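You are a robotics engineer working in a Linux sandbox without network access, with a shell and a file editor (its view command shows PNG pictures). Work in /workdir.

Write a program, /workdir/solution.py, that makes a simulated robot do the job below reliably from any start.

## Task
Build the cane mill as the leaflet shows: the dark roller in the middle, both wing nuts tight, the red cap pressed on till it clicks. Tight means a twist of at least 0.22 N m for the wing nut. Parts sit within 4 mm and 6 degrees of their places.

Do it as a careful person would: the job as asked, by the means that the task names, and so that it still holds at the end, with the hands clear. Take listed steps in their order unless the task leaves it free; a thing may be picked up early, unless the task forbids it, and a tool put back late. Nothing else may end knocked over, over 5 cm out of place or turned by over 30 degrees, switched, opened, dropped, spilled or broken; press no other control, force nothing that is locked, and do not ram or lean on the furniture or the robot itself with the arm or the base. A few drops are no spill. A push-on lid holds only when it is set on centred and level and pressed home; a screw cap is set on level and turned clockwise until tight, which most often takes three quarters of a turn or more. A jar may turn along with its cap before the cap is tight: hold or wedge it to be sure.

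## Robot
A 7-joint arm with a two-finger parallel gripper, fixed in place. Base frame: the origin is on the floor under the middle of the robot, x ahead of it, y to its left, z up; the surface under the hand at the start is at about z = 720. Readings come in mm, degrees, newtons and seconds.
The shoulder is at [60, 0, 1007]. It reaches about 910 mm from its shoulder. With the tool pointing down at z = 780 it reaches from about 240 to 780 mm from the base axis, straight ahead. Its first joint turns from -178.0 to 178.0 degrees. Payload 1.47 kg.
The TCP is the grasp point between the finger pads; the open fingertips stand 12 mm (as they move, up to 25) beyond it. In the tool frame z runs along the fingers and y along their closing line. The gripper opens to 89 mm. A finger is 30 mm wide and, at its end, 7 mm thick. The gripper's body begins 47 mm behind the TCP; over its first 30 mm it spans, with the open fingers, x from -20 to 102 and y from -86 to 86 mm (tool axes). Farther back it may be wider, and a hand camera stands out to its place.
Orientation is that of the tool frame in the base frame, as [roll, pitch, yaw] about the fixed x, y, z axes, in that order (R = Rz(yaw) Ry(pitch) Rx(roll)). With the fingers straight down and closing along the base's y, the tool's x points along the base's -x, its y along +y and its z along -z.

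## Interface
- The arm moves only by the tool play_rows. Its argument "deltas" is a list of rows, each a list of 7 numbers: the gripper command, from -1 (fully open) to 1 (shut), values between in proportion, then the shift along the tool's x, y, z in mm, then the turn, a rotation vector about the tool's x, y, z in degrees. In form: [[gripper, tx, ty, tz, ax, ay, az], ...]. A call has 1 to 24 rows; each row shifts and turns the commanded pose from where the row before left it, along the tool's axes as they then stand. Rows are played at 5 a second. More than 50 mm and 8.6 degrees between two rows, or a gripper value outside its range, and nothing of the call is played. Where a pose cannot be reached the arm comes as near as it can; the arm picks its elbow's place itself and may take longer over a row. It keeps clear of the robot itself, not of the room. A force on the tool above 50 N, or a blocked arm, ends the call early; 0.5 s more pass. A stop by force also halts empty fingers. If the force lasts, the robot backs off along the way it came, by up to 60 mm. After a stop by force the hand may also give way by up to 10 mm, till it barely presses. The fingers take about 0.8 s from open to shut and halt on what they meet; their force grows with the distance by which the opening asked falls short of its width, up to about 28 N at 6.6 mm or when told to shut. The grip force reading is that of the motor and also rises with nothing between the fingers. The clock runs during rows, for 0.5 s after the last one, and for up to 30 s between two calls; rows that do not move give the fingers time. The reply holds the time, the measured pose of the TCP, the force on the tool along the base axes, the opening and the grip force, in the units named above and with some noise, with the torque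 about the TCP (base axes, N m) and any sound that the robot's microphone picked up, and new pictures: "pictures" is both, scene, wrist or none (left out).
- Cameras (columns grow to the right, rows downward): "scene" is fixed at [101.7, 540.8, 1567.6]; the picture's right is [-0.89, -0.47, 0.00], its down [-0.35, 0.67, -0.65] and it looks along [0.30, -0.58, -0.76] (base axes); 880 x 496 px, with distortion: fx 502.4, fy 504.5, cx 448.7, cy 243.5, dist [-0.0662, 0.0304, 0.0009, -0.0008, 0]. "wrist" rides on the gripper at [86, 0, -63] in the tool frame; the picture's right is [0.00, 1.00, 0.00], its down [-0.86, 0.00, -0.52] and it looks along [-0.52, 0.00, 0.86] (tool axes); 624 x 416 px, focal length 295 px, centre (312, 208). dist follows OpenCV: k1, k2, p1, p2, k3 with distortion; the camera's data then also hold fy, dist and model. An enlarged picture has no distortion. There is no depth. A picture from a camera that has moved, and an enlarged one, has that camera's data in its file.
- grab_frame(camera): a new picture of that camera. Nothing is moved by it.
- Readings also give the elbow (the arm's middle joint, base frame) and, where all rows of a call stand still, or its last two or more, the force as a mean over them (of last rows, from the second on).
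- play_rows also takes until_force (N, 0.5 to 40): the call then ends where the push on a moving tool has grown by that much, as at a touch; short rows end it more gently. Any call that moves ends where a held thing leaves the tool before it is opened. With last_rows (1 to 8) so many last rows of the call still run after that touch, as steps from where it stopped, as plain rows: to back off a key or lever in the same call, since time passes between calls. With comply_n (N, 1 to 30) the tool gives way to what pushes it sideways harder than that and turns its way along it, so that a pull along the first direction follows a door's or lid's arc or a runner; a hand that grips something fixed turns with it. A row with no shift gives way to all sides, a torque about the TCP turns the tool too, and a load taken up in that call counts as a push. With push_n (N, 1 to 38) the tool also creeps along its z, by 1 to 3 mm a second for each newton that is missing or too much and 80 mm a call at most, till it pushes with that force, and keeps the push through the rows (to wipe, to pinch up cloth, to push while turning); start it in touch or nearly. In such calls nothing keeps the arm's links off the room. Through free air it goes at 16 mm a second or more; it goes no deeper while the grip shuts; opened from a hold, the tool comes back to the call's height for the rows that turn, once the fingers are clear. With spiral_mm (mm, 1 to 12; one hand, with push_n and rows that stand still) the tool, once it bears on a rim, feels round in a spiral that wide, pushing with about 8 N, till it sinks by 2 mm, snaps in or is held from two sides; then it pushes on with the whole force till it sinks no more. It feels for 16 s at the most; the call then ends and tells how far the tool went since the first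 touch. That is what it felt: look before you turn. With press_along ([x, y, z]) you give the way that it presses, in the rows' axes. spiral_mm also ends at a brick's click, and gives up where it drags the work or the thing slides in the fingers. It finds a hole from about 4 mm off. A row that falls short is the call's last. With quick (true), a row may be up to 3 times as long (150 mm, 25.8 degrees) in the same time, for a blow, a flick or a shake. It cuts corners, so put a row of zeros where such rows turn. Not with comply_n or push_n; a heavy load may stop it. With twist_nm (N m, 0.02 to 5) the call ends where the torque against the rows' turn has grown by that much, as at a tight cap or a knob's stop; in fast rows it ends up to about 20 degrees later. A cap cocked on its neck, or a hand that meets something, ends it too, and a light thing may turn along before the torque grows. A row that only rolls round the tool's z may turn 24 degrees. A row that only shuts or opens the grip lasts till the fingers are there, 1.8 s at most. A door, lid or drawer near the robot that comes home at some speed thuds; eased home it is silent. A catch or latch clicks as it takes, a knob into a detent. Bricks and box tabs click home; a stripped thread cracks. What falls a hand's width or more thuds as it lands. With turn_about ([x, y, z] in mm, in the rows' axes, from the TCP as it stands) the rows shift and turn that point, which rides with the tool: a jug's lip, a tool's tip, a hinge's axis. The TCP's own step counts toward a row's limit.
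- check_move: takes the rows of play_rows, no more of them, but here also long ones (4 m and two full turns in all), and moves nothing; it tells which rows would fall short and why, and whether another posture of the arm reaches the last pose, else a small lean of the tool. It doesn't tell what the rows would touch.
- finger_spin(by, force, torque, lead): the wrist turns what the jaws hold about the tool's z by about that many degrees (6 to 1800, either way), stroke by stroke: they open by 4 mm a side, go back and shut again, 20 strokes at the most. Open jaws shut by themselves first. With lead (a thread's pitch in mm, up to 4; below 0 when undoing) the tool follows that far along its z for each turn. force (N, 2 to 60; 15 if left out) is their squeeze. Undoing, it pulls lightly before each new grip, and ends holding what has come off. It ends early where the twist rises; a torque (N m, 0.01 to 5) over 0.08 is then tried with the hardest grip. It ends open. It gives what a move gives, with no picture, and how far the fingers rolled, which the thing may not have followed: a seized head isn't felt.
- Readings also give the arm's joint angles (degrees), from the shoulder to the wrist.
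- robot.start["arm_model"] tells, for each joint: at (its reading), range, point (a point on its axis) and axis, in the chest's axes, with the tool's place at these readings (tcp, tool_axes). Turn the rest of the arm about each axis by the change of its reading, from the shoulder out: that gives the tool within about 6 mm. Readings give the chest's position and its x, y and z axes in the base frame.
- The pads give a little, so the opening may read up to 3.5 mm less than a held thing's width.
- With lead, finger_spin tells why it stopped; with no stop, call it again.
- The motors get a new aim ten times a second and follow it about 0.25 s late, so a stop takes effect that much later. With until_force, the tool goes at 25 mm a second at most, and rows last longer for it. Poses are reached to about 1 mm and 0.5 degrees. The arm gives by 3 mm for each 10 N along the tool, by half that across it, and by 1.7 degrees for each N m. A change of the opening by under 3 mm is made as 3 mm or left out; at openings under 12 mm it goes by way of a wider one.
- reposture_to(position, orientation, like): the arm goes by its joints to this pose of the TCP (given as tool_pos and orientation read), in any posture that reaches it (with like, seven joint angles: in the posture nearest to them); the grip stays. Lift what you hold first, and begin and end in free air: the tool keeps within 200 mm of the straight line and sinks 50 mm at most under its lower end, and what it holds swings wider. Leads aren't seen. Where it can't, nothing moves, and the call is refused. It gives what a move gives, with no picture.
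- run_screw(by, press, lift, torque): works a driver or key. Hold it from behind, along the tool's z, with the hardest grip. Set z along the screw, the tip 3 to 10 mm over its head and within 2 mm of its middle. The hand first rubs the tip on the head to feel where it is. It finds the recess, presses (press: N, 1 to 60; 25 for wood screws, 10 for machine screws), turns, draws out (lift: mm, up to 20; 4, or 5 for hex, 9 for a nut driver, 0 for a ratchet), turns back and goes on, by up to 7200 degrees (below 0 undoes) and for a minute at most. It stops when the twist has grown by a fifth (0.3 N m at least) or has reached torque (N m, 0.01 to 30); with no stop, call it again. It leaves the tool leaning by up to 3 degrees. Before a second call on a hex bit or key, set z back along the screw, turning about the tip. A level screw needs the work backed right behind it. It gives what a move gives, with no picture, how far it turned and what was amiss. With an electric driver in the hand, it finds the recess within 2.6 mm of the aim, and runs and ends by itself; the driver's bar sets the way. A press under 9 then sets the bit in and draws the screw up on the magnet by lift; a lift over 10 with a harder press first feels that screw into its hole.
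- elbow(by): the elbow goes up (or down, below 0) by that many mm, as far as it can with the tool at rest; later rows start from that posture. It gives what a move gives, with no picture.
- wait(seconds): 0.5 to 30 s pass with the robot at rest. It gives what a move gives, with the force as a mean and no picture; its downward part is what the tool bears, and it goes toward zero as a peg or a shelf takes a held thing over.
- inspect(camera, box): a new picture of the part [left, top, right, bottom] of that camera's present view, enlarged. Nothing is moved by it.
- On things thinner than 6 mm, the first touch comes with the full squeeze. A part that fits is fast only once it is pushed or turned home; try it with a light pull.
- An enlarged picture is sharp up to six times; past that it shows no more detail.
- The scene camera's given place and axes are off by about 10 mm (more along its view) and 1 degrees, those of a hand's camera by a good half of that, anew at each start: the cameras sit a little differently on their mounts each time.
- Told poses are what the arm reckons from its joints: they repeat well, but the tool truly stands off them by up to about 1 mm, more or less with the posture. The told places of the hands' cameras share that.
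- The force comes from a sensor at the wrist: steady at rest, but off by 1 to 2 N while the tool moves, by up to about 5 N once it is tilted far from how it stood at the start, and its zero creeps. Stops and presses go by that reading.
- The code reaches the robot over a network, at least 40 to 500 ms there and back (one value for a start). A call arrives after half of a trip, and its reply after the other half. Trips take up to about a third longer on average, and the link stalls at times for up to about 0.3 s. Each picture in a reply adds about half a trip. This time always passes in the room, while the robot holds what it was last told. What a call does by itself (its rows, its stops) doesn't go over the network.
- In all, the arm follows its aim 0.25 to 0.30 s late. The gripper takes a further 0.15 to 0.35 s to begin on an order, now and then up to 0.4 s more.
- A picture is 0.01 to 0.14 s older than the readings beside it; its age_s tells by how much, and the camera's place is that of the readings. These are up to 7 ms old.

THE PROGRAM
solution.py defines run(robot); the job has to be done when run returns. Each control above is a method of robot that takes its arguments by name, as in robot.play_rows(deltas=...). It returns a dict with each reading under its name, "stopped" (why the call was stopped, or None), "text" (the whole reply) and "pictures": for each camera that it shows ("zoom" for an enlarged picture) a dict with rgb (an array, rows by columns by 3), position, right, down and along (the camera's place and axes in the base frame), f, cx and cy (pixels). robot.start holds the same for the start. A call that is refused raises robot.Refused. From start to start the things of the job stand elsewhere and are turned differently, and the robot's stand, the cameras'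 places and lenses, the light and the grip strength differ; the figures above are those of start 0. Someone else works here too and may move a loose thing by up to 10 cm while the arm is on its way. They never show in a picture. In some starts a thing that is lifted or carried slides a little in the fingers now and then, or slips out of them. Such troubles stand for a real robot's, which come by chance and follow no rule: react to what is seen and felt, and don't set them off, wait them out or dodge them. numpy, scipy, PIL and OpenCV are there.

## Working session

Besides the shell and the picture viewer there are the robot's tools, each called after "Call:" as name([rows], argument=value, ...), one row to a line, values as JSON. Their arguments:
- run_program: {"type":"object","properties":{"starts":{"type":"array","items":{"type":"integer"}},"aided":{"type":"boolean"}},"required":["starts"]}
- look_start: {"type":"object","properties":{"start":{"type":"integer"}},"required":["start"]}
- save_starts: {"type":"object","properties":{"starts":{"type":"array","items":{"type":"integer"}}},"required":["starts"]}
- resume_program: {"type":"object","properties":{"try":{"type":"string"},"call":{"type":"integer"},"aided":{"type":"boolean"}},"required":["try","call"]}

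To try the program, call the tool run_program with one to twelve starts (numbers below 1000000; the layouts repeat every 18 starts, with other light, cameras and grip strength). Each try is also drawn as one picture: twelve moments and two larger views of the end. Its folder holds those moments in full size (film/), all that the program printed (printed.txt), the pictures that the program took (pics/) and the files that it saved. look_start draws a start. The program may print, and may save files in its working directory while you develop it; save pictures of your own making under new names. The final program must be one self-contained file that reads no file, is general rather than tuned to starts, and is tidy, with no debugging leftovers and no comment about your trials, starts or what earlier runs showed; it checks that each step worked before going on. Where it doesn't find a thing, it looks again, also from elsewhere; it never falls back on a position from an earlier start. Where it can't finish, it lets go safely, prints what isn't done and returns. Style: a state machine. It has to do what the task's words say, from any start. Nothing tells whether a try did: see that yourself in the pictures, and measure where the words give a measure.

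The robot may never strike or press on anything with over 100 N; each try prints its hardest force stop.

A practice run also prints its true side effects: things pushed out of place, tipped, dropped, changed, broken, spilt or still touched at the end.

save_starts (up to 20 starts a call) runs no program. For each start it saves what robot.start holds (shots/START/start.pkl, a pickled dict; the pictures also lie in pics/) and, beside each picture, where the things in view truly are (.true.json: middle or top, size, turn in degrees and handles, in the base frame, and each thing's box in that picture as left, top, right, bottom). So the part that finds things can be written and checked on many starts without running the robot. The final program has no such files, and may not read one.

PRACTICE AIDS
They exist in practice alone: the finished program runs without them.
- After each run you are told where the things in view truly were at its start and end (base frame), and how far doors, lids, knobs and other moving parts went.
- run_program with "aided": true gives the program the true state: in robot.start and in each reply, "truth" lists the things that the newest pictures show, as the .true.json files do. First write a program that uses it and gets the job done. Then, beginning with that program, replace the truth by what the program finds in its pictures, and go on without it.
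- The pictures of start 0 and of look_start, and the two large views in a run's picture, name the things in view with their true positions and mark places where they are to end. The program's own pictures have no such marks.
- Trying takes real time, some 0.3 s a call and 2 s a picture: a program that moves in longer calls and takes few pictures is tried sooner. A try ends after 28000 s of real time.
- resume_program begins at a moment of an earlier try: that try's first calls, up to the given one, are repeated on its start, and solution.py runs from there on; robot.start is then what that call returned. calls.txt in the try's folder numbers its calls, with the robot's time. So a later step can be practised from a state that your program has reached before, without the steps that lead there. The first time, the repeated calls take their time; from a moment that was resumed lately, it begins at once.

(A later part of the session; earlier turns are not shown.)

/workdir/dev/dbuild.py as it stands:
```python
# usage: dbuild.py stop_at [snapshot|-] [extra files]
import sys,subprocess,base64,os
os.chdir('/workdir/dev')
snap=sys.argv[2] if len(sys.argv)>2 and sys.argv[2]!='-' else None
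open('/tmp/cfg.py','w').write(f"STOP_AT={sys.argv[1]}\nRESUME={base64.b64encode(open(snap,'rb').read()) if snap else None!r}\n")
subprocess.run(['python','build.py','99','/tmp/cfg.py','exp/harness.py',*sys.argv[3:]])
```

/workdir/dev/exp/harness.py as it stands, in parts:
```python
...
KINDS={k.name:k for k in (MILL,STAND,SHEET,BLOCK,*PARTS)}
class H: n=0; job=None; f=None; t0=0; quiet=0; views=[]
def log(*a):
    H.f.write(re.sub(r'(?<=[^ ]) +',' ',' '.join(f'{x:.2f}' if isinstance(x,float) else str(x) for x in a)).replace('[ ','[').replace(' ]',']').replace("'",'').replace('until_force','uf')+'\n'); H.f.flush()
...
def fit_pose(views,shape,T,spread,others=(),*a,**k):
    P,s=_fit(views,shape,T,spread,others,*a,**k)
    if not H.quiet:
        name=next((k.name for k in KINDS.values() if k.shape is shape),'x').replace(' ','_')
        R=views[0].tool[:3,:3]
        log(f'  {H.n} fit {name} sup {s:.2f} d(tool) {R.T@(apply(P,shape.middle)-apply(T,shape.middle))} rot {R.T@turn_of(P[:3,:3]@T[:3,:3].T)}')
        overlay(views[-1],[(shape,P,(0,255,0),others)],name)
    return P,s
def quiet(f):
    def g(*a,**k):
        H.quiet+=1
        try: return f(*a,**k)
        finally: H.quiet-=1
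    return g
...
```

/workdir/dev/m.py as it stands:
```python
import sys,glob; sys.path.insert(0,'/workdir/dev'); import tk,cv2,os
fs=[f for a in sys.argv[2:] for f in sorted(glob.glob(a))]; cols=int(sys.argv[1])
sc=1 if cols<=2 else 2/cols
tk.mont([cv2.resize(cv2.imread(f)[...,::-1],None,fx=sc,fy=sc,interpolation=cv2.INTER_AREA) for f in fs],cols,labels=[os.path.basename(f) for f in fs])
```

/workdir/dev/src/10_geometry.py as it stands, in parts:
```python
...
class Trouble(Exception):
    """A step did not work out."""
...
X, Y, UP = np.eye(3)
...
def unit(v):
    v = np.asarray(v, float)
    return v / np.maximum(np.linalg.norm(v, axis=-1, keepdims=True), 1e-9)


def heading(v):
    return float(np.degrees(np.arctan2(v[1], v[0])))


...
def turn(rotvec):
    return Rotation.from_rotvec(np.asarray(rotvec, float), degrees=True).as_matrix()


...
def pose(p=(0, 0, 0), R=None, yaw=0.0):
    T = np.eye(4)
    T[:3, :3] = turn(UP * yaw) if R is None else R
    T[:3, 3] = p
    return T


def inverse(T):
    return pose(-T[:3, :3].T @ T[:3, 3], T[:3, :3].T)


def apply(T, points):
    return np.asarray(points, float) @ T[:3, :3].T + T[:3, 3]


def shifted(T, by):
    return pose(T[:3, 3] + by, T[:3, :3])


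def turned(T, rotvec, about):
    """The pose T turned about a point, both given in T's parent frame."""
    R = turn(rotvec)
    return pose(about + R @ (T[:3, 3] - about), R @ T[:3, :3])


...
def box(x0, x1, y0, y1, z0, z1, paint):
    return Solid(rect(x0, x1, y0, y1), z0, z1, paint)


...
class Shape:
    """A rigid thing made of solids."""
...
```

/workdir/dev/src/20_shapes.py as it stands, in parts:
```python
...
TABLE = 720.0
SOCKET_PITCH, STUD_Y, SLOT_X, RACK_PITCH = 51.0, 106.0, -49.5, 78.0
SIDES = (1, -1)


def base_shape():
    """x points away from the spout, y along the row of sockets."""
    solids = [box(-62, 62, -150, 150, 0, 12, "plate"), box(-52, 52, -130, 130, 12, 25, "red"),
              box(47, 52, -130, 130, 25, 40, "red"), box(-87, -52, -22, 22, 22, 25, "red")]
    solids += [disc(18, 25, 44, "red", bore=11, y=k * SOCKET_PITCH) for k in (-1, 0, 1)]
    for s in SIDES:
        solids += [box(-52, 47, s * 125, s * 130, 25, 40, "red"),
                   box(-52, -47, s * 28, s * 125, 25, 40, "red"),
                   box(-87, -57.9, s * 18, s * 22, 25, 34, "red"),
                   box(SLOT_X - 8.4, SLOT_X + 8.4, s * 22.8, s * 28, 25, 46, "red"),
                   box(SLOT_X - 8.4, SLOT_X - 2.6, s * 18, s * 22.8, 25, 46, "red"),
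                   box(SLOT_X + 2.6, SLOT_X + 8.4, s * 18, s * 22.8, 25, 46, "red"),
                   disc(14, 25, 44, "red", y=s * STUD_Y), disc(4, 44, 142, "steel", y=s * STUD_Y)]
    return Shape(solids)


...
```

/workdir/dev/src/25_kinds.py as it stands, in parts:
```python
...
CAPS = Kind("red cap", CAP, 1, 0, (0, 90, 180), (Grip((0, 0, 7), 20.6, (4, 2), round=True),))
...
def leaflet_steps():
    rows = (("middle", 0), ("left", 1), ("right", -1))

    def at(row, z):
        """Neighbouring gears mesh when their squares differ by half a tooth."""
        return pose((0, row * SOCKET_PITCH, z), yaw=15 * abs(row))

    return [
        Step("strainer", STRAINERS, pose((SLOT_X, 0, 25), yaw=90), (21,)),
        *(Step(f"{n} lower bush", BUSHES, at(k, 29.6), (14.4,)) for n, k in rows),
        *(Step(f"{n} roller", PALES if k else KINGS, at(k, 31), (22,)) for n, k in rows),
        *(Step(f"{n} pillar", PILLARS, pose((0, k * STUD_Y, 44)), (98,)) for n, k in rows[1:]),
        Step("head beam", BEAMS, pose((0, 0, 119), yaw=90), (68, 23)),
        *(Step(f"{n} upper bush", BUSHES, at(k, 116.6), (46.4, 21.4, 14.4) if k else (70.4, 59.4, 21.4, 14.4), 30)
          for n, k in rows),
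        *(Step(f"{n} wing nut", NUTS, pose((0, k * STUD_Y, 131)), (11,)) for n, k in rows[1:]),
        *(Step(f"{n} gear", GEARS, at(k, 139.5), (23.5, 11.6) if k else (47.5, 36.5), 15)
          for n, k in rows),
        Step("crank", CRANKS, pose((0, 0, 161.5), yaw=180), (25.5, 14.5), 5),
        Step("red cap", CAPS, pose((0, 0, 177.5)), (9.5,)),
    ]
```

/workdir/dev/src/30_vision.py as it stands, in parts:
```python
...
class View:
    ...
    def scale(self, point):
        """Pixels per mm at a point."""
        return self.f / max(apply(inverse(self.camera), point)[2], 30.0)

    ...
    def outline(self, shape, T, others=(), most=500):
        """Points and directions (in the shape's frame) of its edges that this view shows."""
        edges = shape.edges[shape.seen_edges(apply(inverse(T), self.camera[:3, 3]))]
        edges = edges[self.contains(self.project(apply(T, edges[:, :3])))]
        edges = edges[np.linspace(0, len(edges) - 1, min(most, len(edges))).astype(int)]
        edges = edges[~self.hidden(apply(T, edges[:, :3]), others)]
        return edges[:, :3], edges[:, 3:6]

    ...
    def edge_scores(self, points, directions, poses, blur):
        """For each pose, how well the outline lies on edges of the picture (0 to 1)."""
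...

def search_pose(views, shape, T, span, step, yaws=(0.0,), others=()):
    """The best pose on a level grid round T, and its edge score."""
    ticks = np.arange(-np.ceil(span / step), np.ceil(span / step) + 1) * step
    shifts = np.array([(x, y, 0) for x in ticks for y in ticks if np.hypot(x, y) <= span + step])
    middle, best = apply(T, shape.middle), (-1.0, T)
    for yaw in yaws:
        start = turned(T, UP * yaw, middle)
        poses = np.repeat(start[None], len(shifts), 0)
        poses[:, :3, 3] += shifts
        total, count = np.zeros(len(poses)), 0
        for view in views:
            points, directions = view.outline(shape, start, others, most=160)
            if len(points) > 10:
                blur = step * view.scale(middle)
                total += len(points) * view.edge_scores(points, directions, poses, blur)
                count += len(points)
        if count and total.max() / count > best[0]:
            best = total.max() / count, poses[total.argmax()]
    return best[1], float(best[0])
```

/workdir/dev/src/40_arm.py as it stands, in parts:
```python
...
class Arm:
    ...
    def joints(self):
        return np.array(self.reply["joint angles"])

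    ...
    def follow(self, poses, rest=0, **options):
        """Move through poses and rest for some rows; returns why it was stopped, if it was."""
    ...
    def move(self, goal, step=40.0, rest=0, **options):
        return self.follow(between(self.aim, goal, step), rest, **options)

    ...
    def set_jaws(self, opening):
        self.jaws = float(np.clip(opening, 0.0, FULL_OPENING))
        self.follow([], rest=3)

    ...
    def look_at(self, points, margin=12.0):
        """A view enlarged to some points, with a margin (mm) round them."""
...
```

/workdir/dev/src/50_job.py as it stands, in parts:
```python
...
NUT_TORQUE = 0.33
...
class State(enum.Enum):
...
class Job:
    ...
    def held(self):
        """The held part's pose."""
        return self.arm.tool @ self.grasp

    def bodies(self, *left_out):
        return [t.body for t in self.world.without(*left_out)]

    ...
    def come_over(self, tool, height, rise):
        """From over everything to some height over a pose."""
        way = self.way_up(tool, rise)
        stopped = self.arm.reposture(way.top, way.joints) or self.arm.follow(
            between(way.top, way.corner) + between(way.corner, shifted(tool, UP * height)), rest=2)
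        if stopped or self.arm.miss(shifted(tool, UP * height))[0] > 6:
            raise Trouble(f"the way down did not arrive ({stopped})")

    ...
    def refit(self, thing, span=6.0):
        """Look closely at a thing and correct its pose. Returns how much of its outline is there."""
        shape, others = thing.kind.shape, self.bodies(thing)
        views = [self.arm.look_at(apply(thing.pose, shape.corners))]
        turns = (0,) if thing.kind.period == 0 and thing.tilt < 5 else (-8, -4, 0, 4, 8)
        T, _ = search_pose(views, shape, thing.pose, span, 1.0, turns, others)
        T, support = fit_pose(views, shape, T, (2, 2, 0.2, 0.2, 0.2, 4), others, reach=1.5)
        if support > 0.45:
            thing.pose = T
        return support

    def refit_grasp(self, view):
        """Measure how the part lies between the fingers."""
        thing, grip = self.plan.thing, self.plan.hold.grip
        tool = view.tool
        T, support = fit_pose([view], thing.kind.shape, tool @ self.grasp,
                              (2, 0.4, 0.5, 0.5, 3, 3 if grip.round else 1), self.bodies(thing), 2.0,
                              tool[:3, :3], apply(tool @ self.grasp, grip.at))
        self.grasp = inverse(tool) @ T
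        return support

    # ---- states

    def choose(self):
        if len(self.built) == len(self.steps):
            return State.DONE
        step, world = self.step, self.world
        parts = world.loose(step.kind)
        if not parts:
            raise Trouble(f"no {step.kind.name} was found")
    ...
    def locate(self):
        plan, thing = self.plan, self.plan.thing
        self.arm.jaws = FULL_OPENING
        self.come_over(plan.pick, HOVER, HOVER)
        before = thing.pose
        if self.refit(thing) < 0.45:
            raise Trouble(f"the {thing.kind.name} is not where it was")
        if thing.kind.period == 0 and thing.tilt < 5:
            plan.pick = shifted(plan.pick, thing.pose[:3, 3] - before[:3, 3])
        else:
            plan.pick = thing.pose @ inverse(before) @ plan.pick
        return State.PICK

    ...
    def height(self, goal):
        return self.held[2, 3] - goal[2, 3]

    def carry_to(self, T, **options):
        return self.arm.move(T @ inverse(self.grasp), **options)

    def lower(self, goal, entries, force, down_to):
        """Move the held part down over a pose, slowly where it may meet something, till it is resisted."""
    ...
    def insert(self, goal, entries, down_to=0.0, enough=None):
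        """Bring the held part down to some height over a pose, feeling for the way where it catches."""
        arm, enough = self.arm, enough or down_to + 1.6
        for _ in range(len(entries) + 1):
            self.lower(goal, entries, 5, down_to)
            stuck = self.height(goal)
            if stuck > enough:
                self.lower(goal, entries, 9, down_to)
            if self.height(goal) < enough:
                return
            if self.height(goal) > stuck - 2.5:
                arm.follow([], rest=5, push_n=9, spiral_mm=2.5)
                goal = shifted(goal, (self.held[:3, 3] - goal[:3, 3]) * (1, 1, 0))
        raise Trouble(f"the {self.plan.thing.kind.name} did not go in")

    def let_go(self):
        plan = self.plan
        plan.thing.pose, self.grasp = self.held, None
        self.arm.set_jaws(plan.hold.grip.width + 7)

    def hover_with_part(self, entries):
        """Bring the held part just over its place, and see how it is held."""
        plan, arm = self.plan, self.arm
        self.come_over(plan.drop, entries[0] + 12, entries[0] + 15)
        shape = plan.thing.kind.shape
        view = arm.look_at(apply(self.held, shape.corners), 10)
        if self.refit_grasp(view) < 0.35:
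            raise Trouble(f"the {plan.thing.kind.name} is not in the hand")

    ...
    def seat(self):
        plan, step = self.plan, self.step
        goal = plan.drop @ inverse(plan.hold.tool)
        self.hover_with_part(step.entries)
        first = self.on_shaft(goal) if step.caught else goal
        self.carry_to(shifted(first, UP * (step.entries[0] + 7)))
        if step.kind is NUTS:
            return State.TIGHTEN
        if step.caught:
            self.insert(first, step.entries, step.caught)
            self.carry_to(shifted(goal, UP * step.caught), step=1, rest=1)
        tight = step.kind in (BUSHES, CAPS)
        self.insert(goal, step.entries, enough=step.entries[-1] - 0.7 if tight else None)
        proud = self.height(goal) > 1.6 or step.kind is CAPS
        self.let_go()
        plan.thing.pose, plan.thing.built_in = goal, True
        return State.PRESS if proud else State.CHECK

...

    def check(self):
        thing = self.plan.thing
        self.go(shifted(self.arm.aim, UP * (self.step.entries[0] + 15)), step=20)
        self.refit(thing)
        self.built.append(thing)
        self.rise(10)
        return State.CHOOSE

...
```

```bash
cd /workdir/dev; cat > f.sh <<'EOF'
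#!/bin/bash
# compact view of a log: states, fits, stops and guarded moves.  usage: f.sh run [from_call] [to_call]
awk -v a=${2:-0} -v b=${3:-99999} '{n=$1+0; if(n>0)c=n} c>=a&&c<=b' /workdir/runs/$1*/log.txt | grep -E "\] |TROUBLE|fit |plan |@[0-9]|\{|found|Error|^X|sound|click|thud" | grep -vE "\] (CHOOSE|LOCATE|PICK|CHECK)|uf: 8\} -> at [^@]*$" | sed -E 's/ t[0-9]+ rows//; s/ rot \[[^]]*\]//' | cut -c1-${W:-190}
EOF
chmod +x f.sh; ./f.sh 021
```

```text
  plan bush [491.5 116.1 731.5]@0 build=True g0 hc2.1 c4.3 lean 0/0 spin -4/46 to [581.3 -130.6 790.2]
  149 t258 reposture_to -> at [491.5 116.4 968.3] F [0.5 0. -0.2] Mz -0.01 w 18.50 
  150 6r z118 -> at [491.7 116. 850.4] e[0.2 -0.1 -0.2] F [0.6 0.2 -0.6] Mz 0.00 w 88.80 
  151 fit bush sup 0.85 d(tool) [-0.5 0.2 0.]
  152 3r z0 -> at [491.6 116. 850.5] e[0.1 -0.1 -0.1] F [0.2 0.1 -0.1] Mz 0.00 w 47.90 
  153 2r z50 -> at [492.5 116.4 801.1] e[0.4 0.7 0.6] F [0.5 0.2 0.1] Mz 0.00 w 47.90 
  155 3r z0 -> at [492.1 115.5 760.8] e[0. -0.2 0.3] F [0.5 -0.1 -0.1] Mz 0.00 w 31.60 
  156 3r z-30 -> part [-88.6 195.8 30.4] yaw -160.6 tilt 0.1 e[0.2 0.5 0.6] F [0.4 0.1 -0.9] Mz 0.00 w 31.60 
  157 6r z-195 -> part [-88.8 194.8 225.3] yaw -160.7 tilt 0.2 e[0. -0.5 0.3] F [0.2 0.5 -0.9] Mz 0.00 w 31.60 
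157 [25s] SEAT right lower bush
  158 t274 reposture_to -> part [0.2 -50.3 225.] yaw 120.1 tilt 0.2 F [0. -0.1 -0.8] Mz 0.00 w 31.60 
  159 8r z169 -> part [1.1 -51.2 56.2] yaw 120.1 tilt 0.2 e[0.9 -0. 0.3] F [0.5 0.2 -1.1] Mz 0.01 w 31.60 
  160 fit bush sup 0.88 d(tool) [-0.6 0.2 -0.1]
  161 1r z5 -> part [0.4 -50.5 51.6] yaw 120.2 tilt 0.3 e[0.4 0.3 0.6] F [0.2 0.2 -1.1] Mz 0.01 w 31.60 
  162 11r z24 {uf: 5} -> part [0.3 -51.5 38.9] yaw 120.1 tilt 0.2 F [1.8 -1. -2.3] Mz 0.00 w 31.60 @6: touch
  163 3r z0 -> at [581.6 -130.9 800.3] e[0.1 -0.5 0.6] F [0.9 -0.1 -0.8] Mz 0.00 w 38.90 
163 [43s] PRESS right lower bush
  164 2r z-16 -> at [581.5 -130.9 816.7] e[0.2 -0.3 0.6] F [0.3 0.1 -0.4] Mz 0.00 w 38.90 
  165 3r z0 -> at [581.6 -130.9 816.8] e[0.3 -0.3 0.7] F [0.1 0.1 -0.5] Mz 0.00 w 17.60 
  166 12r z18 {uf: 3} -> at [582. -131. 807.5] F [-0.1 0.4 0.3] Mz 0.01 w 17.60 @7: touch
  167 12r z0 {push_n: 15, comply_n: 2} -> at [582.6 -131. 804.7] F [-2.3 1.2 12.9] Mz 0.01 w 17.90 
  168 12r z0 {push_n: 26, comply_n: 2} -> at [582.8 -130.8 802.3] F [-2.8 1.2 24.3] Mz 0.01 w 18.50 
  169 12r z0 {push_n: 38, comply_n: 2} -> at [583.7 -130.8 798.4] F [-0.7 0.4 35.8] Mz 0.00 w 22.70 
  170 10r z-30 -> at [571.8 -128.4 800.8] e[-11.9 2.4 -27.6] F [0.2 0. -0.2] Mz 0.00 w 17.60 
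  171 2r z-29 -> at [571.8 -128.4 830.3] e[0. -0. 0.1] F [0.3 -0.1 -0.4] Mz 0.00 w 17.60 
  172 fit bush sup 0.91 d(tool) [0.1 -0.3 -0.2]
  173 5r z-140 -> at [571.2 -127.8 970.6] e[-0.6 0.6 0.3] F [0.2 0.2 -0.2] Mz 0.01 w 17.60 
  plan dark roller [696.6 16.2 798.]@0 build=True g0 hc0.0 c0.0 lean 0/0 spin -20/-9 to [581.3 -79.6 886.9]
  174 t305 reposture_to -> at [660.4 15.5 969.3] F [0.2 0.4 -0.1] Mz 0.00 w 17.60 
  175 4r z23 -> at [697.1 16.2 945.8] e[0.5 0. -0.1] F [0.4 0.1 -0.4] Mz 0.01 w 88.80 
  176 fit dark_roller sup 0.84 d(tool) [-0.3 0.3 -0.1]
  177 3r z0 -> at [697. 16.3 945.9] e[0.4 0.1 -0.] F [0.3 0.1 -0.3] Mz 0.00 w 26.00 
  178 2r z50 -> at [696.9 16. 896.2] e[0.4 0.1 0.2] F [0.3 0.2 0.] Mz 0.01 w 26.00 
  180 3r z0 -> at [696.7 15.8 856.] e[0.2 -0.1 -0.] F [0.4 0.2 -0.] Mz 0.00 w 9.50 
  181 3r z-30 -> part [114.8 95.5 30.4] yaw -161.0 tilt 0.2 e[0.2 0.1 -0.] F [0.2 0.3 -2.8] Mz 0.01 w 9.50 
  182 6r z-195 -> part [78.4 94.4 225.5] yaw -161.0 tilt 0.1 e[0.3 -0.2 0.5] F [0. 0.1 -2.6] Mz 0.00 w 9.50 
182 [100s] SEAT middle roller
  183 t320 reposture_to -> part [0.1 -0.1 224.7] yaw 180.0 tilt 0.2 F [-0.1 0. -2.7] Mz 0.01 w 9.50 
  184 7r z160 -> part [0.3 0.9 65.6] yaw -179.9 tilt 0.2 e[-0. 0.7 0.3] F [0.5 0.2 -3.6] Mz 0.01 w 9.50 
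  185 fit dark_roller sup 0.85 d(tool) [-0.3 0.4 0.]
  186 1r z5 -> part [-0.6 0.1 60.4] yaw 179.9 tilt 0.2 e[-0. -0. 0.4] F [0.6 0.1 -2.6] Mz 0.00 w 9.50 
  187 13r z32 {uf: 5} -> part [-0.3 0.2 28.4] yaw 179.9 tilt 0.2 e[0.3 0.1 0.4] F [0.3 0.1 -2.9] Mz 0.01 w 9.50 
  188 3r z0 -> at [582.3 -79.3 883.9] e[0.3 0.1 0.3] F [0.3 -0. -0.7] Mz 0.01 w 16.00 
  189 2r z-37 -> at [581.9 -78.9 921.1] e[-0.1 0.5 0.5] F [0.3 0.6 -0.5] Mz 0.00 w 16.00 
  190 fit dark_roller sup 0.71 d(tool) [-0.9 0.4 0.1]
  191 3r z-75 -> at [581.8 -79.1 996.3] e[-0.2 0.3 0.2] F [0.1 0.2 0.] Mz 0.01 w 16.00 
  plan pale roller [517.7 272.1 786.]@0 build=True g0 hc0.0 c0.1 lean 0/0 spin -1/72 to [581.3 -28.6 886.9]
  192 t333 reposture_to -> at [517.5 272.6 995.6] F [0.1 0.3 -0.4] Mz 0.01 w 16.00 
  193 5r z50 -> at [518. 271.9 946.1] e[0.3 -0.2 0.2] F [0.2 0.4 -0.6] Mz 0.01 w 88.80 
  194 fit pale_roller sup 0.83 d(tool) [-0.2 -0.3 -0.1]
  195 3r z0 -> at [518. 271.9 946.3] e[0.3 -0.2 0.4] F [-0.1 0.3 -0.3] Mz 0.01 w 25.20 
  196 2r z50 -> at [517.7 271.7 895.5] e[0.2 -0.5 -0.5] F [0.1 0.3 -0.7] Mz 0.01 w 25.20 
  198 3r z0 -> at [517.6 271.6 856.7] e[0.1 -0.6 0.7] F [0.2 0.2 0.1] Mz 0.01 w 9.50 
  199 3r z-30 -> part [-63.4 351.6 29.5] yaw -146.3 tilt 0.2 e[0.4 -0.3 -0.] F [0.1 0.3 -2.8] Mz 0.01 w 9.50 
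  200 7r z-222 -> part [-63.3 351.7 252.7] yaw -146.4 tilt 0.1 e[0.2 -0.2 0.8] F [0. 0.1 -2.6] Mz 0.01 w 9.50 
200 [138s] SEAT left roller
  201 t350 reposture_to -> part [0.3 50.5 251.8] yaw 105.3 tilt 0.1 F [0.1 0.1 -2.6] Mz 0.01 w 9.50 
  202 8r z187 -> part [0.8 50.2 64.7] yaw 105.2 tilt 0.1 e[0.4 -0.3 0.3] F [0.5 0.3 -3.2] Mz 0.01 w 9.50 
  203 fit pale_roller sup 0.85 d(tool) [-0.3 0. -0.7]
  204 1r z5 -> part [0.3 50.4 59.8] yaw 105.0 tilt 0.2 e[0.1 -0.3 -0.2] F [0.2 0.2 -2.9] Mz 0.01 w 9.50 
  205 12r z32 {uf: 5} -> part [0.3 50.4 33.] yaw 105.1 tilt 0.2 F [0.2 0.1 -2.4] Mz 0.01 w 9.50 @10: touch
  206 6r z7 {uf: 9} -> part [0.1 50.3 33.] yaw 105.1 tilt 0.2 F [0.3 0.2 -2.3] Mz 0.01 w 9.50 @4: touch
  207 5r z0 {push_n: 9, spiral_mm: 2.5} -> part [1.4 49. 32.] yaw 104.0 tilt 0.5 F [-1.1 -0.5 5.2] Mz 0.01 w 9.50 went: [-0.6, -1.0, -0.9]
  208 5r z4 {uf: 5} -> part [0.4 49.9 32.2] yaw 105.7 tilt 0.3 F [0.1 0.1 -2.1] Mz 0.01 w 9.50 @3: touch
  209 3r z0 -> at [582.8 -30.1 887.9] e[0.5 -0.3 0.5] F [0.1 0.1 -0.5] Mz 0.01 w 16.00 
  210 2r z-37 -> at [582.9 -29.9 924.9] e[0.1 0.2 -0.] F [0.1 0.3 -0.4] Mz 0.01 w 16.00 
  211 fit pale_roller sup 0.75 d(tool) [0.2 -0.6 -0.]
  212 3r z-71 -> at [583.2 -30.3 996.5] e[0.4 -0.2 0.4] F [0. 0.1 -0.3] Mz 0.02 w 16.00 
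  plan pale roller [621.2 225.9 792.5]@0 build=True g0 hc0.0 c0.0 lean 0/0 spin 25/61 to [581.3 -130.6 886.9]
  213 t382 reposture_to -> at [616.9 224.7 996.] F [0. 0.5 -0.2] Mz 0.01 w 16.00 
  214 5r z43 -> at [621.6 225.8 952.5] e[0.4 -0.1 0.1] F [0.3 0.1 -0.5] Mz 0.01 w 88.80 
  215 fit pale_roller sup 0.80 d(tool) [-0.3 -0. -0.1]
  216 3r z0 -> at [621.5 225.8 952.7] e[0.3 -0.1 0.3] F [0.2 0.1 0.] Mz 0.01 w 25.50 
  217 2r z50 -> at [621.9 225.5 902.5] e[0.9 -0.3 -0.] F [0.3 0.2 0.] Mz 0.01 w 25.50 
  219 3r z0 -> at [621.7 225.3 862.4] e[0.7 -0.5 -0.1] F [-0.1 0. 0.1] Mz 0.02 w 9.50 
  220 3r z-30 -> part [39.1 304.9 36.5] yaw 179.5 tilt 0.2 e[0.2 0. -0.3] F [0. 0.3 -3.] Mz 0.01 w 9.50 
  221 7r z-215 -> part [34.9 303.7 252.9] yaw 179.5 tilt 0.1 e[0.4 0.4 1.] F [0.1 0.2 -2.9] Mz 0.01 w 9.50 
221 [223s] SEAT right roller
  222 t398 reposture_to -> part [0. -48.9 251.9] yaw 104.9 tilt 0.2 F [0.8 0.4 -2.8] Mz 0.02 w 9.50 
  223 8r z187 -> part [-0.6 -49.8 65.5] yaw 104.9 tilt 0.2 e[-0. 0.1 0.3] F [0.3 0.1 -2.9] Mz 0.01 w 9.50 
  224 fit pale_roller sup 0.70 d(tool) [3.6 0.3 -0.2]
  225 1r z5 -> part [1. -51.1 60.8] yaw 104.8 tilt 0.1 e[0.8 -0.1 0.8] F [0.5 0.1 -2.6] Mz 0.02 w 9.50 
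  226 13r z32 {uf: 5} -> part [0.4 -51.7 35.3] yaw 104.9 tilt 0.2 F [0.3 -0.4 -2.] Mz 0.02 w 9.50 @10: touch
  227 7r z10 {uf: 9} -> part [0.2 -51.8 35.3] yaw 104.9 tilt 0.1 F [0.3 -0.3 -2.1] Mz 0.02 w 9.50 @4: touch
  228 5r z0 {push_n: 9, spiral_mm: 2.5} -> part [0.1 -51.5 34.9] yaw 104.0 tilt 0.4 F [-0.6 -0.7 5.4] Mz 0.02 w 9.50 went: [-0.7, 0.6, -0.5]
  229 6r z7 {uf: 5} -> part [-0.1 -50. 34.9] yaw 106.0 tilt 0.3 F [-0.3 -0.2 -1.8] Mz 0.01 w 9.50 @4: touch
  230 7r z9 {uf: 9} -> part [-0.7 -49.4 34.8] yaw 106.7 tilt 0.8 F [0. 0.1 -1.9] Mz 0.01 w 9.50 @5: touch
  231 5r z0 {push_n: 9, spiral_mm: 2.5} -> part [-1. -48.8 34.3] yaw 105.9 tilt 0.5 F [-0.1 -0.7 5.3] Mz 0.06 w 9.50 went: [-0.6, 0.9, -0.7]
231 TROUBLE in seat: the pale roller did not go in
231 [328s] RECOVER right roller
 raise SystemError("holding")
SystemError: holding
```

```bash
cd /workdir/runs/021_start0; grep -E "fit " log.txt | sed -n '4,20p'; grep "^X" ../019_start0/log.txt | head -0; grep -E "uf: 3" ../019_start0/log.txt | cut -c1-150; python ../../dev/m.py 2 'ov_0185*' 'ov_0190*' 'ov_0203*' 'ov_0224*'
```

```text
  176 fit dark_roller sup 0.84 d(tool) [-0.3 0.3 -0.1] rot [-0.1 -0.1 -1.5]
  185 fit dark_roller sup 0.85 d(tool) [-0.3 0.4 0.] rot [-0.2 0.3 0.2]
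  190 fit dark_roller sup 0.71 d(tool) [-0.9 0.4 0.1] rot [-0.1 -0.2 -5.6]
  194 fit pale_roller sup 0.83 d(tool) [-0.2 -0.3 -0.1] rot [0.1 -0.1 2.3]
  203 fit pale_roller sup 0.85 d(tool) [-0.3 0. -0.7] rot [0.3 -0.1 0.1]
  211 fit pale_roller sup 0.75 d(tool) [0.2 -0.6 -0.] rot [0.6 -0. 0.5]
  215 fit pale_roller sup 0.80 d(tool) [-0.3 -0. -0.1] rot [0.1 -0. 1.3]
  224 fit pale_roller sup 0.70 d(tool) [3.6 0.3 -0.2] rot [-0. 2.8 0.]
  87 t174 rows 7r z10 {uf: 3} -> at [581.6 -130.7 791.1] F [-0.5 0.6 0.2] Mz -0.02 w 0.00 @4: touch
  96 t188 rows 7r z10 {uf: 3} -> at [451.5 -119.3 745.7] F [0.2 0.1 -0.1] Mz 0.00 w 0.00 @4: touch
```

View /tmp/a.png

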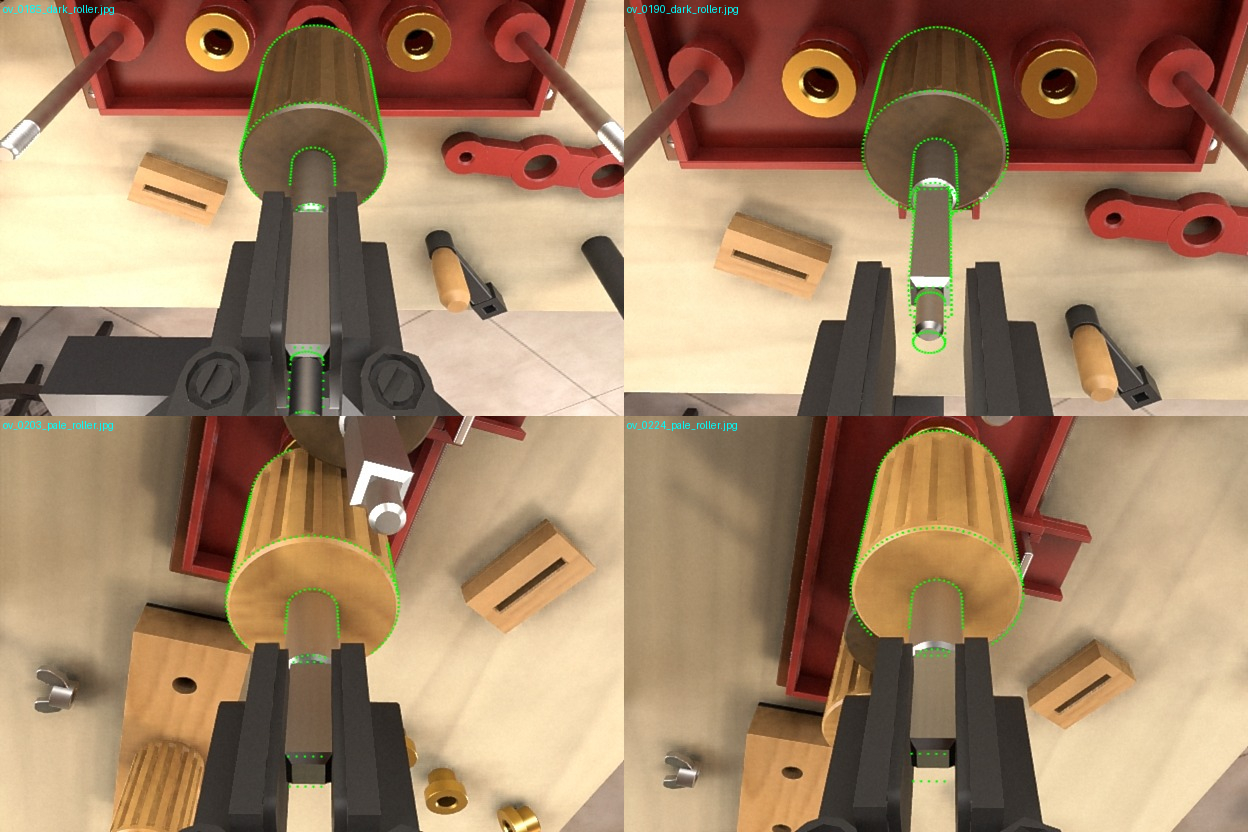

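```bash
cd /workdir/dev; python - <<'EOF'
p='src/30_vision.py'; s=open(p).read()
a=s.index('def search_pose(')
s=s[:a]+'''def best_of(views, shape, poses, step, others=()):
    """Of poses that are much alike and a step (mm) apart: the best edge score, and its pose."""
    total, count, usual = np.zeros(len(poses)), 0, poses[len(poses) // 2]
    for view in views:
        points, directions = view.outline(shape, usual, others, most=160)
        if len(points) > 10:
            blur = step * view.scale(apply(usual, shape.middle))
            total += len(points) * view.edge_scores(points, directions, np.asarray(poses), blur)
            count += len(points)
    return (total.max() / count, poses[total.argmax()]) if count else (0.0, usual)


def search_pose(views, shape, T, span, step, yaws=(0.0,), others=()):
    """The best pose on a level grid round T."""
    ticks = np.arange(-np.ceil(span / step), np.ceil(span / step) + 1) * step
    shifts = np.array([(x, y, 0) for x in ticks for y in ticks if np.hypot(x, y) <= span + step])
    found = []
    for yaw in yaws:
        poses = np.repeat(turned(T, UP * yaw, apply(T, shape.middle))[None], len(shifts), 0)
        poses[:, :3, 3] += shifts
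        found.append(best_of(views, shape, poses, step, others))
    return max(found, key=lambda f: f[0])[1]


'''
open(p,'w').write(s)
for p in ('src/35_finding.py','src/50_job.py'):
    s=open(p).read(); s=s.replace('T, _ = search_pose','T = search_pose'); open(p,'w').write(s)

p='src/20_shapes.py'; s=open(p).read()
a=s.index('    solids = [box(-62, 62'); b=s.index('    return Shape(solids)\n')
body=s[a:b]
import re
for o,n in (('0, 12, "plate"','0, 12.5, "plate"'),('12, 25, "red"','12.5, FLOOR, "red"'),('25, 40, "red"','FLOOR, 40.7, "red"'),('22, 25, "red"','22.7, FLOOR, "red"'),
            ('25, 44, "red"','FLOOR, BOSS, "red"'),('25, 34, "red"','FLOOR, 34.7, "red"'),('25, 46, "red"','FLOOR, 46.7, "red"'),('44, 142, "steel"','BOSS, 142.7, "steel"')):
    assert o in body,o
    body=body.replace(o,n)
s=s[:a]+body+s[b:]
s=s.replace('SIDES = (1, -1)\n','FLOOR, BOSS = 25.7, 44.7        # the levels of the base\'s tray and of the bosses in it\nSIDES = (1, -1)\n')
open(p,'w').write(s)

p='src/25_kinds.py'; s=open(p).read()
for o,n in (('(SLOT_X, 0, 25)','(SLOT_X, 0, FLOOR)'),('at(k, 29.6)','at(k, 30.3)'),('at(k, 31)','at(k, 31.8)'),('STUD_Y, 44)','STUD_Y, BOSS)'),('(0, 0, 119)','(0, 0, 119.7)'),('116.6','117.3'),('STUD_Y, 131)','STUD_Y, 131.7)'),('139.5','140.3'),('161.5','162.3'),('177.5','178.3')):
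    assert o in s,o
    s=s.replace(o,n)
open(p,'w').write(s)

p='src/50_job.py'; s=open(p).read()
a=s.index('    def refit_grasp('); b=s.index('    # ---- states')
s=s[:a]+'''    def refit_grasp(self):
        """Look how the part lies between the fingers, where it may have slid or swung."""
        thing, grip = self.plan.thing, self.plan.hold.grip
        shape, others = thing.kind.shape, self.bodies(thing)
        views = [self.arm.look_at(apply(self.held, shape.corners), 12)]
        tool = views[0].tool
        T, across = tool @ self.grasp, tool[:3, 1]
        down = unit(np.cross(np.cross(across, -UP), across))
        at, swings = apply(T, grip.at), np.linspace(-4, 4, 9) * min(5.0, 60 / shape.radius)
        T = best_of(views, shape, [shifted(turned(T, across * a, at), down * d)
                                   for a in swings for d in np.arange(-8, 12.5, 1.0)], 1.0, others)[1]
        T, support = fit_pose(views, shape, T, (0.6, 0.4, 2, 0.4, 2, 3 if grip.round else 1), others, 1.5,
                              np.c_[np.cross(across, down), across, down], at)
        self.grasp = inverse(tool) @ T
        return support

    def misfit(self, thing):
        """Look at a part that was built in. Returns how far it stands over its place."""
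        shape, others = thing.kind.shape, self.bodies(thing)
        views = [self.arm.look_at(apply(thing.pose, shape.corners), 15)]
        T = best_of(views, shape, [shifted(thing.pose, UP * z) for z in np.arange(-20, 20.5)], 1.0, others)[1]
        T, support = fit_pose(views, shape, T, (0.5, 0.5, 2, 0.7, 0.7, 4), others, about=T[:3, 3])
        if support < 0.45:
            raise Trouble(f"the {thing.kind.name} is not in its place")
        return T

'''+s[b:]
s=s.replace('''        shape = plan.thing.kind.shape
        view = arm.look_at(apply(self.held, shape.corners), 10)
        if self.refit_grasp(view) < 0.35:''','''        if self.refit_grasp() < 0.4:''').replace("        plan, arm = self.plan, self.arm\n        self.come_over(plan.drop","        plan = self.plan\n        self.come_over(plan.drop")
s=s.replace("down_to + 1.6\n","down_to + 4.0\n")
s=s.replace("proud = self.height(goal) > 1.6 or step.kind is CAPS","proud = tight and self.height(goal) > 1.0 or step.kind is CAPS")
s=s.replace('''        self.refit(thing)
        self.built.append(thing)''','''        seen = self.misfit(thing)
        if np.linalg.norm(seen[:3, 3] - thing.pose[:3, 3]) > 3.5:
            raise Trouble(f"the {thing.kind.name} does not sit right")
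        self.built.append(thing)''')
s=s.replace('''    def check(self):''','''    def screw(self, degrees, axis, lead=0.0, pace=8.0, **options):
        """Turn the tool clockwise about an upright axis, sinking by lead for each full turn."""
        angles = np.linspace(0, degrees, int(np.ceil(abs(degrees) / pace)) + 1)[1:]
        return self.arm.follow([shifted(turned(self.arm.aim, -UP * a, axis), -UP * lead * a / 360)
                                for a in angles], **options)

    def tighten(self):
        arm, plan, step = self.arm, self.plan, self.step
        goal = plan.drop @ inverse(plan.hold.tool)
        axis = goal[:3, 3]
        self.screw(-150 - arm.joints[6], axis)
        goal = pose(axis, yaw=heading(self.held[:3, 0]))
        self.carry_to(shifted(goal, UP * (step.entries[0] + 7)))
        self.lower(goal, step.entries, 4, 0)
        arm.move(shifted(arm.aim, -UP * 2.5), rest=3)
        for _ in range(4):
            self.screw(75, axis, 1.25, twist_nm=0.1, rest=3)
        for stroke in range(30):
            arm.set_jaws(54)
            if stroke % 4 == 0:
                plan.thing.pose = self.held
                self.misfit(plan.thing)
            self.screw(-180, axis)
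            arm.set_jaws(0)
            if self.screw(180, axis, 1.25, twist_nm=0.1, rest=3):
                break
        for _ in range(12):
            self.screw(4, axis, 0, pace=2, rest=3)
            if abs(arm.reply["wrist_torque"][2]) > NUT_TORQUE:
                break
        self.let_go()
        plan.thing.pose, plan.thing.built_in = pose(axis, yaw=heading(plan.thing.pose[:3, 0])), True
        return State.CHECK

    def check(self):''')
open(p,'w').write(s)
p='exp/harness.py'; s=open(p).read()
s=s.replace('''        R=views[0].tool[:3,:3]
        log(''','''        R=views[0].tool[:3,:3]; T=H.before if H.before is not None else T; H.before=None
        log(''').replace("quiet=0; views=[]","quiet=0; before=None")
s=s.replace("def quiet(f):","""_best=best_of
def best_of(views,shape,poses,*a,**k):
    if not H.quiet and H.before is None: H.before=H.hint
    return _best(views,shape,poses,*a,**k)
def hinted(name,f):
    m=getattr(Job,name)
    def g(s,*a,**k):
        H.hint=f(s,*a); H.before=None
        return m(s,*a,**k)
    setattr(Job,name,g)
hinted('refit',lambda s,t,*a:t.pose); hinted('misfit',lambda s,t:t.pose); hinted('refit_grasp',lambda s:s.held); hinted('on_shaft',lambda s,g:pose((*g[:2,3],TABLE+31.8),g[:3,:3]))
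def quiet(f):""")
s=s.replace("f'  {H.n} fit {name} sup","f'  {H.n} fit {name} s")
open(p,'w').write(s)
EOF
sed -i 's/grep -vE "\\] (CHOOSE|LOCATE|PICK|CHECK)|uf: 8\\} -> at \[^@\]\*\$"/grep -vE "\\] (CHOOSE|LOCATE|PICK|CHECK)|uf: 8\\} -> at [^@]*$"/; s/grep -E "\\] |/grep -E "s\\] |/' f.sh; cat f.sh; python dbuild.py 21
```

```text
#!/bin/bash
# compact view of a log: states, fits, stops and guarded moves.  usage: f.sh run [from_call] [to_call]
awk -v a=${2:-0} -v b=${3:-99999} '{n=$1+0; if(n>0)c=n} c>=a&&c<=b' /workdir/runs/$1*/log.txt | grep -E "s\] |TROUBLE|fit |plan |@[0-9]|\{|found|Error|^X|sound|click|thud" | grep -vE "\] (CHOOSE|LOCATE|PICK|CHECK)|uf: 8\} -> at [^@]*$" | sed -E 's/ t[0-9]+ rows//; s/ rot \[[^]]*\]//' | cut -c1-${W:-190}
1811 lines
```

Call:
run_program(starts=[3,5,6])

```text
start 3: the program ran to its end; ended at 159 s after 79 calls; force stops 0; side effects: trio strainer is still touched; picture: runs/022_start3/film.png
truly, at the start (base frame, mm): pale roller middle [293.0, 340.0, 786.0], turned 21.0 degrees; brass bush middle [459.0, 323.0, 731.0], turned 87.0 degrees; brass bush middle [651.0, -9.0, 731.0], turned 167.0 degrees; brass bush middle [473.0, 400.0, 731.0], turned 71.0 degrees; black pillar middle [657.0, -461.0, 757.0], turned -123.0 degrees; brass bush middle [658.0, 249.0, 731.0], turned -31.0 degrees; brass bush middle [386.0, 46.0, 731.0], turned -56.0 degrees; brass bush middle [343.0, 144.0, 731.0], turned 67.0 degrees; dark king roller middle [442.0, 138.0, 798.0], turned 144.0 degrees; red head beam middle [387.0, -360.0, 726.0], turned -81.0 degrees; yellow gear middle [545.0, -301.0, 731.0], turned 146.0 degrees; yellow gear middle [654.0, -262.0, 731.0], turned 5.0 degrees; black pillar middle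 [290.0, -268.0, 757.0], turned -165.0 degrees; yellow gear middle [361.0, -192.0, 731.0], turned 88.0 degrees; mill crank middle [283.0, -135.0, 751.0], turned 105.0 degrees; juice strainer middle [362.0, -97.0, 744.0], turned -77.0 degrees
truly, at the end (base frame, mm): pale roller middle [293.0, 340.0, 786.0], turned 21.0 degrees; brass bush middle [459.0, 323.0, 731.0], turned 87.0 degrees; brass bush middle [651.0, -9.0, 731.0], turned 167.0 degrees; brass bush middle [473.0, 400.0, 731.0], turned 71.0 degrees; brass bush middle [658.0, 249.0, 731.0], turned -31.0 degrees; brass bush middle [386.0, 46.0, 731.0], turned -56.0 degrees; brass bush middle [343.0, 144.0, 731.0], turned 67.0 degrees; dark king roller middle [442.0, 138.0, 798.0], turned 144.0 degrees; red head beam middle [387.0, -360.0, 726.0], turned -81.0 degrees; yellow gear middle [545.0, -301.0, 731.0], turned 146.0 degrees; yellow gear middle [654.0, -262.0, 731.0], turned 5.0 degrees; black pillar middle [290.0, -268.0, 757.0], turned -165.0 degrees; yellow gear middle [361.0, -192.0, 731.0], turned 88.0 degrees; mill crank middle [283.0, -135.0, 751.0], turned 105.0 degrees; juice strainer middle [480.0, -85.0, 782.0], turned -92.0 degrees; pale roller middle [345.0, 252.0, 786.0], turned -163.0 degrees
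ENDED SystemError('holding')
built 0 calls 79 real 343s

start 5: the program ran to its end; ended at 267 s after 164 calls; force stops 0; side effects: none; picture: runs/022_start5/film.png
truly, at the start (base frame, mm): pale roller middle [657.0, 435.0, 786.0], turned 15.0 degrees; brass bush middle [686.0, 278.0, 731.0], turned 100.0 degrees; brass bush middle [315.0, 106.0, 731.0], turned -146.0 degrees; brass bush middle [334.0, -47.0, 731.0], turned -148.0 degrees; black pillar middle [302.0, -384.0, 757.0], turned 137.0 degrees; brass bush middle [406.0, 309.0, 731.0], turned 52.0 degrees; brass bush middle [319.0, 241.0, 731.0], turned 127.0 degrees; brass bush middle [341.0, 340.0, 731.0], turned -163.0 degrees; dark king roller middle [654.0, -45.0, 798.0], turned 148.0 degrees; red head beam middle [513.0, -420.0, 726.0], turned -178.0 degrees; yellow gear middle [415.0, -287.0, 731.0], turned 105.0 degrees; yellow gear middle [568.0, -323.0, 731.0], turned 92.0 degrees; black pillar middle [677.0, -243.0, 757.0], turned 118.0 degrees; yellow gear middle [507.0, -230.0, 731.0], turned 4.0 degrees; mill crank middle [315.0, -287.0, 751.0], turned 90.0 degrees; juice strainer middle [410.0, -90.0, 744.0], turned -106.0 degrees
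truly, at the end (base frame, mm): 
ENDED Trouble('a move did not arrive (None)')
built 2 calls 164 real 500s

start 6: the program ran to its end; ended at 255 s after 165 calls; force stops 0; side effects: none; picture: runs/022_start6/film.png
truly, at the start (base frame, mm): pale roller middle [595.0, 472.0, 786.0], turned -160.0 degrees; brass bush middle [237.0, 368.0, 731.0], turned 21.0 degrees; brass bush middle [596.0, 218.0, 731.0], turned -5.0 degrees; brass bush middle [275.0, 271.0, 731.0], turned 105.0 degrees; black pillar middle [607.0, -364.0, 757.0], turned 109.0 degrees; brass bush middle [348.0, 70.0, 731.0], turned 157.0 degrees; brass bush middle [592.0, 355.0, 731.0], turned -90.0 degrees; brass bush middle [263.0, 15.0, 731.0], turned -44.0 degrees; dark king roller middle [413.0, 164.0, 798.0], turned -123.0 degrees; red head beam middle [461.0, -425.0, 726.0], turned 77.0 degrees; yellow gear middle [557.0, -260.0, 731.0], turned -87.0 degrees; yellow gear middle [344.0, -211.0, 731.0], turned -66.0 degrees; black pillar middle [388.0, -81.0, 757.0], turned -159.0 degrees; yellow gear middle [295.0, -472.0, 731.0], turned 102.0 degrees; mill crank middle [313.0, -363.0, 751.0], turned -134.0 degrees; juice strainer middle [316.0, -89.0, 744.0], turned -71.0 degrees
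truly, at the end (base frame, mm): pale roller middle [595.0, 472.0, 786.0], turned -160.0 degrees; brass bush middle [237.0, 368.0, 731.0], turned 21.0 degrees; brass bush middle [596.0, 218.0, 731.0], turned -5.0 degrees; brass bush middle [275.0, 271.0, 731.0], turned 105.0 degrees; black pillar middle [607.0, -364.0, 757.0], turned 109.0 degrees; brass bush middle [348.0, 70.0, 731.0], turned 157.0 degrees; brass bush middle [592.0, 355.0, 731.0], turned -90.0 degrees; brass bush middle [263.0, 15.0, 731.0], turned -44.0 degrees; dark king roller middle [413.0, 164.0, 798.0], turned -123.0 degrees; red head beam middle [461.0, -425.0, 726.0], turned 77.0 degrees; yellow gear middle [557.0, -260.0, 731.0], turned -87.0 degrees; yellow gear middle [344.0, -211.0, 731.0], turned -66.0 degrees; black pillar middle [388.0, -81.0, 757.0], turned -159.0 degrees; yellow gear middle [295.0, -472.0, 731.0], turned 102.0 degrees; mill crank middle [313.0, -363.0, 751.0], turned -134.0 degrees; juice strainer middle [431.0, -30.0, 765.0], turned -90.0 degrees
ENDED Trouble('no strainer was found')
built 0 calls 165 real 508s
```

```bash
cd /workdir/dev; for s in 3 5 6; do echo "== $s"; ./f.sh 022_start$s | tail -24; done
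```

```text
== 3
0 [0s] SURVEY strainer
  found all
  plan strainer [361.2 -96.8 743.6]@0 build=True g0 hc0.0 c0.1 lean 0/0 spin 61/79 to [480. -80. 794.3]
  63 fit strainer s 0.97 d(tool) [-0.5 -1.3 -0.]
69 [235s] SEAT strainer
  72 fit strainer s 0.82 d(tool) [-0.5 -0.1 -6.1]
  74 12r z31 {uf: 5} -> part [-49.4 0.1 48.3] yaw 90.0 tilt 0.1 F [-0.1 0.4 0.8] Mz -0.01 w 4.00 @4: touch
  75 12r z28 {uf: 9} -> part [-49.4 0.1 48.2] yaw 89.9 tilt 0.1 F [-0.3 0.6 0.6] Mz 0.00 w 4.00 @4: touch
  76 5r z0 {push_n: 9, spiral_mm: 2.5} -> part [-49.7 -3.1 47.5] yaw 91.4 tilt 0.5 F [-0.7 0.8 7.7] Mz 0.01 w 4.00 went: [-1.1, -2.9, -0.7]
  77 10r z25 {uf: 5} -> part [-49.3 -2.8 47.5] yaw 89.1 tilt 0.6 F [0.4 0.2 0.1] Mz 0.00 w 4.00 @3: touch
  78 12r z27 {uf: 9} -> part [-49.1 -2.1 47.5] yaw 88.1 tilt 0.6 F [0.4 0.5 0.5] Mz -0.01 w 4.00 @4: touch
  79 5r z0 {push_n: 9, spiral_mm: 2.5} -> part [-48.5 -1.9 47.] yaw 87.7 tilt 0.4 F [-1.1 1.6 7.6] Mz -0.07 w 4.00 went: [-0.8, 1.4, -0.6]
79 TROUBLE in seat: the strainer did not go in
79 [343s] RECOVER strainer
 raise SystemError("holding")
SystemError: holding
== 5
  77 fit strainer s 0.95 d(tool) [0.3 0.3 -1.9]
  plan bush [318. 240.6 731.5]@0 build=True g0 hc2.1 c3.3 lean 0/0 spin -2/-19 to [529. -29.6 790.9]
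  81 fit bush s 0.86 d(tool) [0. 0.2 -0.1]
  86 3r z-30 -> part [-210.3 270.2 31.2] yaw -134.7 tilt 0.2 F [-0.4 0.2 0.3] Mz 0.00 w 0.00 @3: the held thing left the tool
86 TROUBLE in pick: a move did not arrive (stopped in row 3: the held thing left the tool; the commanded pose is now the measured one)
86 [289s] RECOVER middle lower bush
87 [291s] SURVEY middle lower bush
  found all
  plan bush [405.6 308.7 731.5]@0 build=True g0 hc2.1 c3.3 lean 0/0 spin -2/-19 to [529. -29.6 790.9]
  133 fit bush s 0.86 d(tool) [-0.6 -0.4 -0.]
139 [436s] SEAT middle lower bush
  142 fit bush s 0.89 d(tool) [-0.6 -0.6 -0.4]
  144 12r z24 {uf: 5} -> part [0.8 -0.6 42.3] yaw -164.7 tilt 0.2 F [-0.7 0.1 0.4] Mz 0.01 w 31.20 @6: touch
145 [454s] PRESS middle lower bush
  148 12r z18 {uf: 3} -> at [529.2 -30.4 808.8] F [-0.4 0. 0.6] Mz 0.01 w 18.50 @7: touch
  149 12r z0 {push_n: 15, comply_n: 2} -> at [528.8 -30.4 798.7] F [-2.5 -0.3 10.9] Mz 0.01 w 18.50 
  152 fit bush s 0.86 d(tool) [0.1 0.3 -1.5]
  plan bush [685.2 278.1 731.5]@0 build=True g0 hc2.1 c4.3 lean 0/0 spin -5/-57 to [529. 21.4 790.9]
  156 fit bush s 0.85 d(tool) [-0.5 -0.1 -0.]
  162 7r z-195 -> part [150.8 306.2 158.3] yaw -150.7 tilt 0.1 F [-0.3 -0.4 -1.] Mz 0.00 w 0.00 heard: thud | @5: the held thing left the tool
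162 TROUBLE in pick: the way up was stopped (stopped in row 5: the held thing left the tool; the commanded pose is now the measured one)
162 [497s] RECOVER left lower bush
163 [498s] SURVEY left lower bush
164 TROUBLE in survey: a move did not arrive (None)
== 6
0 [0s] SURVEY strainer
  found all
  plan strainer [315.3 -88. 743.6]@0 build=True g0 hc0.0 c0.4 lean 0/0 spin 59/86 to [431.1 -29.1 794.3]
  63 fit strainer s 0.83 d(tool) [0.4 -1.9 -0.]
69 [250s] SEAT strainer
  72 fit strainer s 0.93 d(tool) [0.3 -1. -3.4]
  74 12r z31 {uf: 5} -> part [-49.2 -0.8 28.9] yaw 89.9 tilt 0.3 F [-0.2 -0.1 0.5] Mz -0.01 w 3.90 @9: touch
  77 fit strainer s 0.91 d(tool) [0.3 -0.3 -19.4]
77 TROUBLE in check: the strainer does not sit right
77 [276s] RECOVER strainer
78 [278s] SURVEY strainer
  found all
121 TROUBLE in choose: no strainer was found
121 [378s] RECOVER strainer
122 [411s] SURVEY strainer
  found all
165 TROUBLE in choose: no strainer was found
```

```bash
cd /workdir/runs; python ../dev/m.py 3 '022_start3/ov_*strainer*' '022_start6/ov_*strainer*' '022_start5/ov_0072*strainer*'; grep -h "fit strainer" 022_start[356]/log.txt
```

```text
  63 fit strainer s 0.97 d(tool) [-0.5 -1.3 -0.] rot [0.2 0. -1.6]
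  72 fit strainer s 0.82 d(tool) [-0.5 -0.1 -6.1] rot [0.2 -7.3 0.2]
  63 fit strainer s 0.92 d(tool) [-0.2 -0.7 -0.] rot [-0. 0. -0.5]
  72 fit strainer s 0.97 d(tool) [-0.2 0.7 -2.9] rot [-0. -2.2 -0.]
  77 fit strainer s 0.95 d(tool) [0.3 0.3 -1.9] rot [-0.1 -0.1 -0.]
  63 fit strainer s 0.83 d(tool) [0.4 -1.9 -0.] rot [0.1 0. -5.]
  72 fit strainer s 0.93 d(tool) [0.3 -1. -3.4] rot [0. -0.7 -0.2]
  77 fit strainer s 0.91 d(tool) [0.3 -0.3 -19.4] rot [0.2 -0. -1.4]
```

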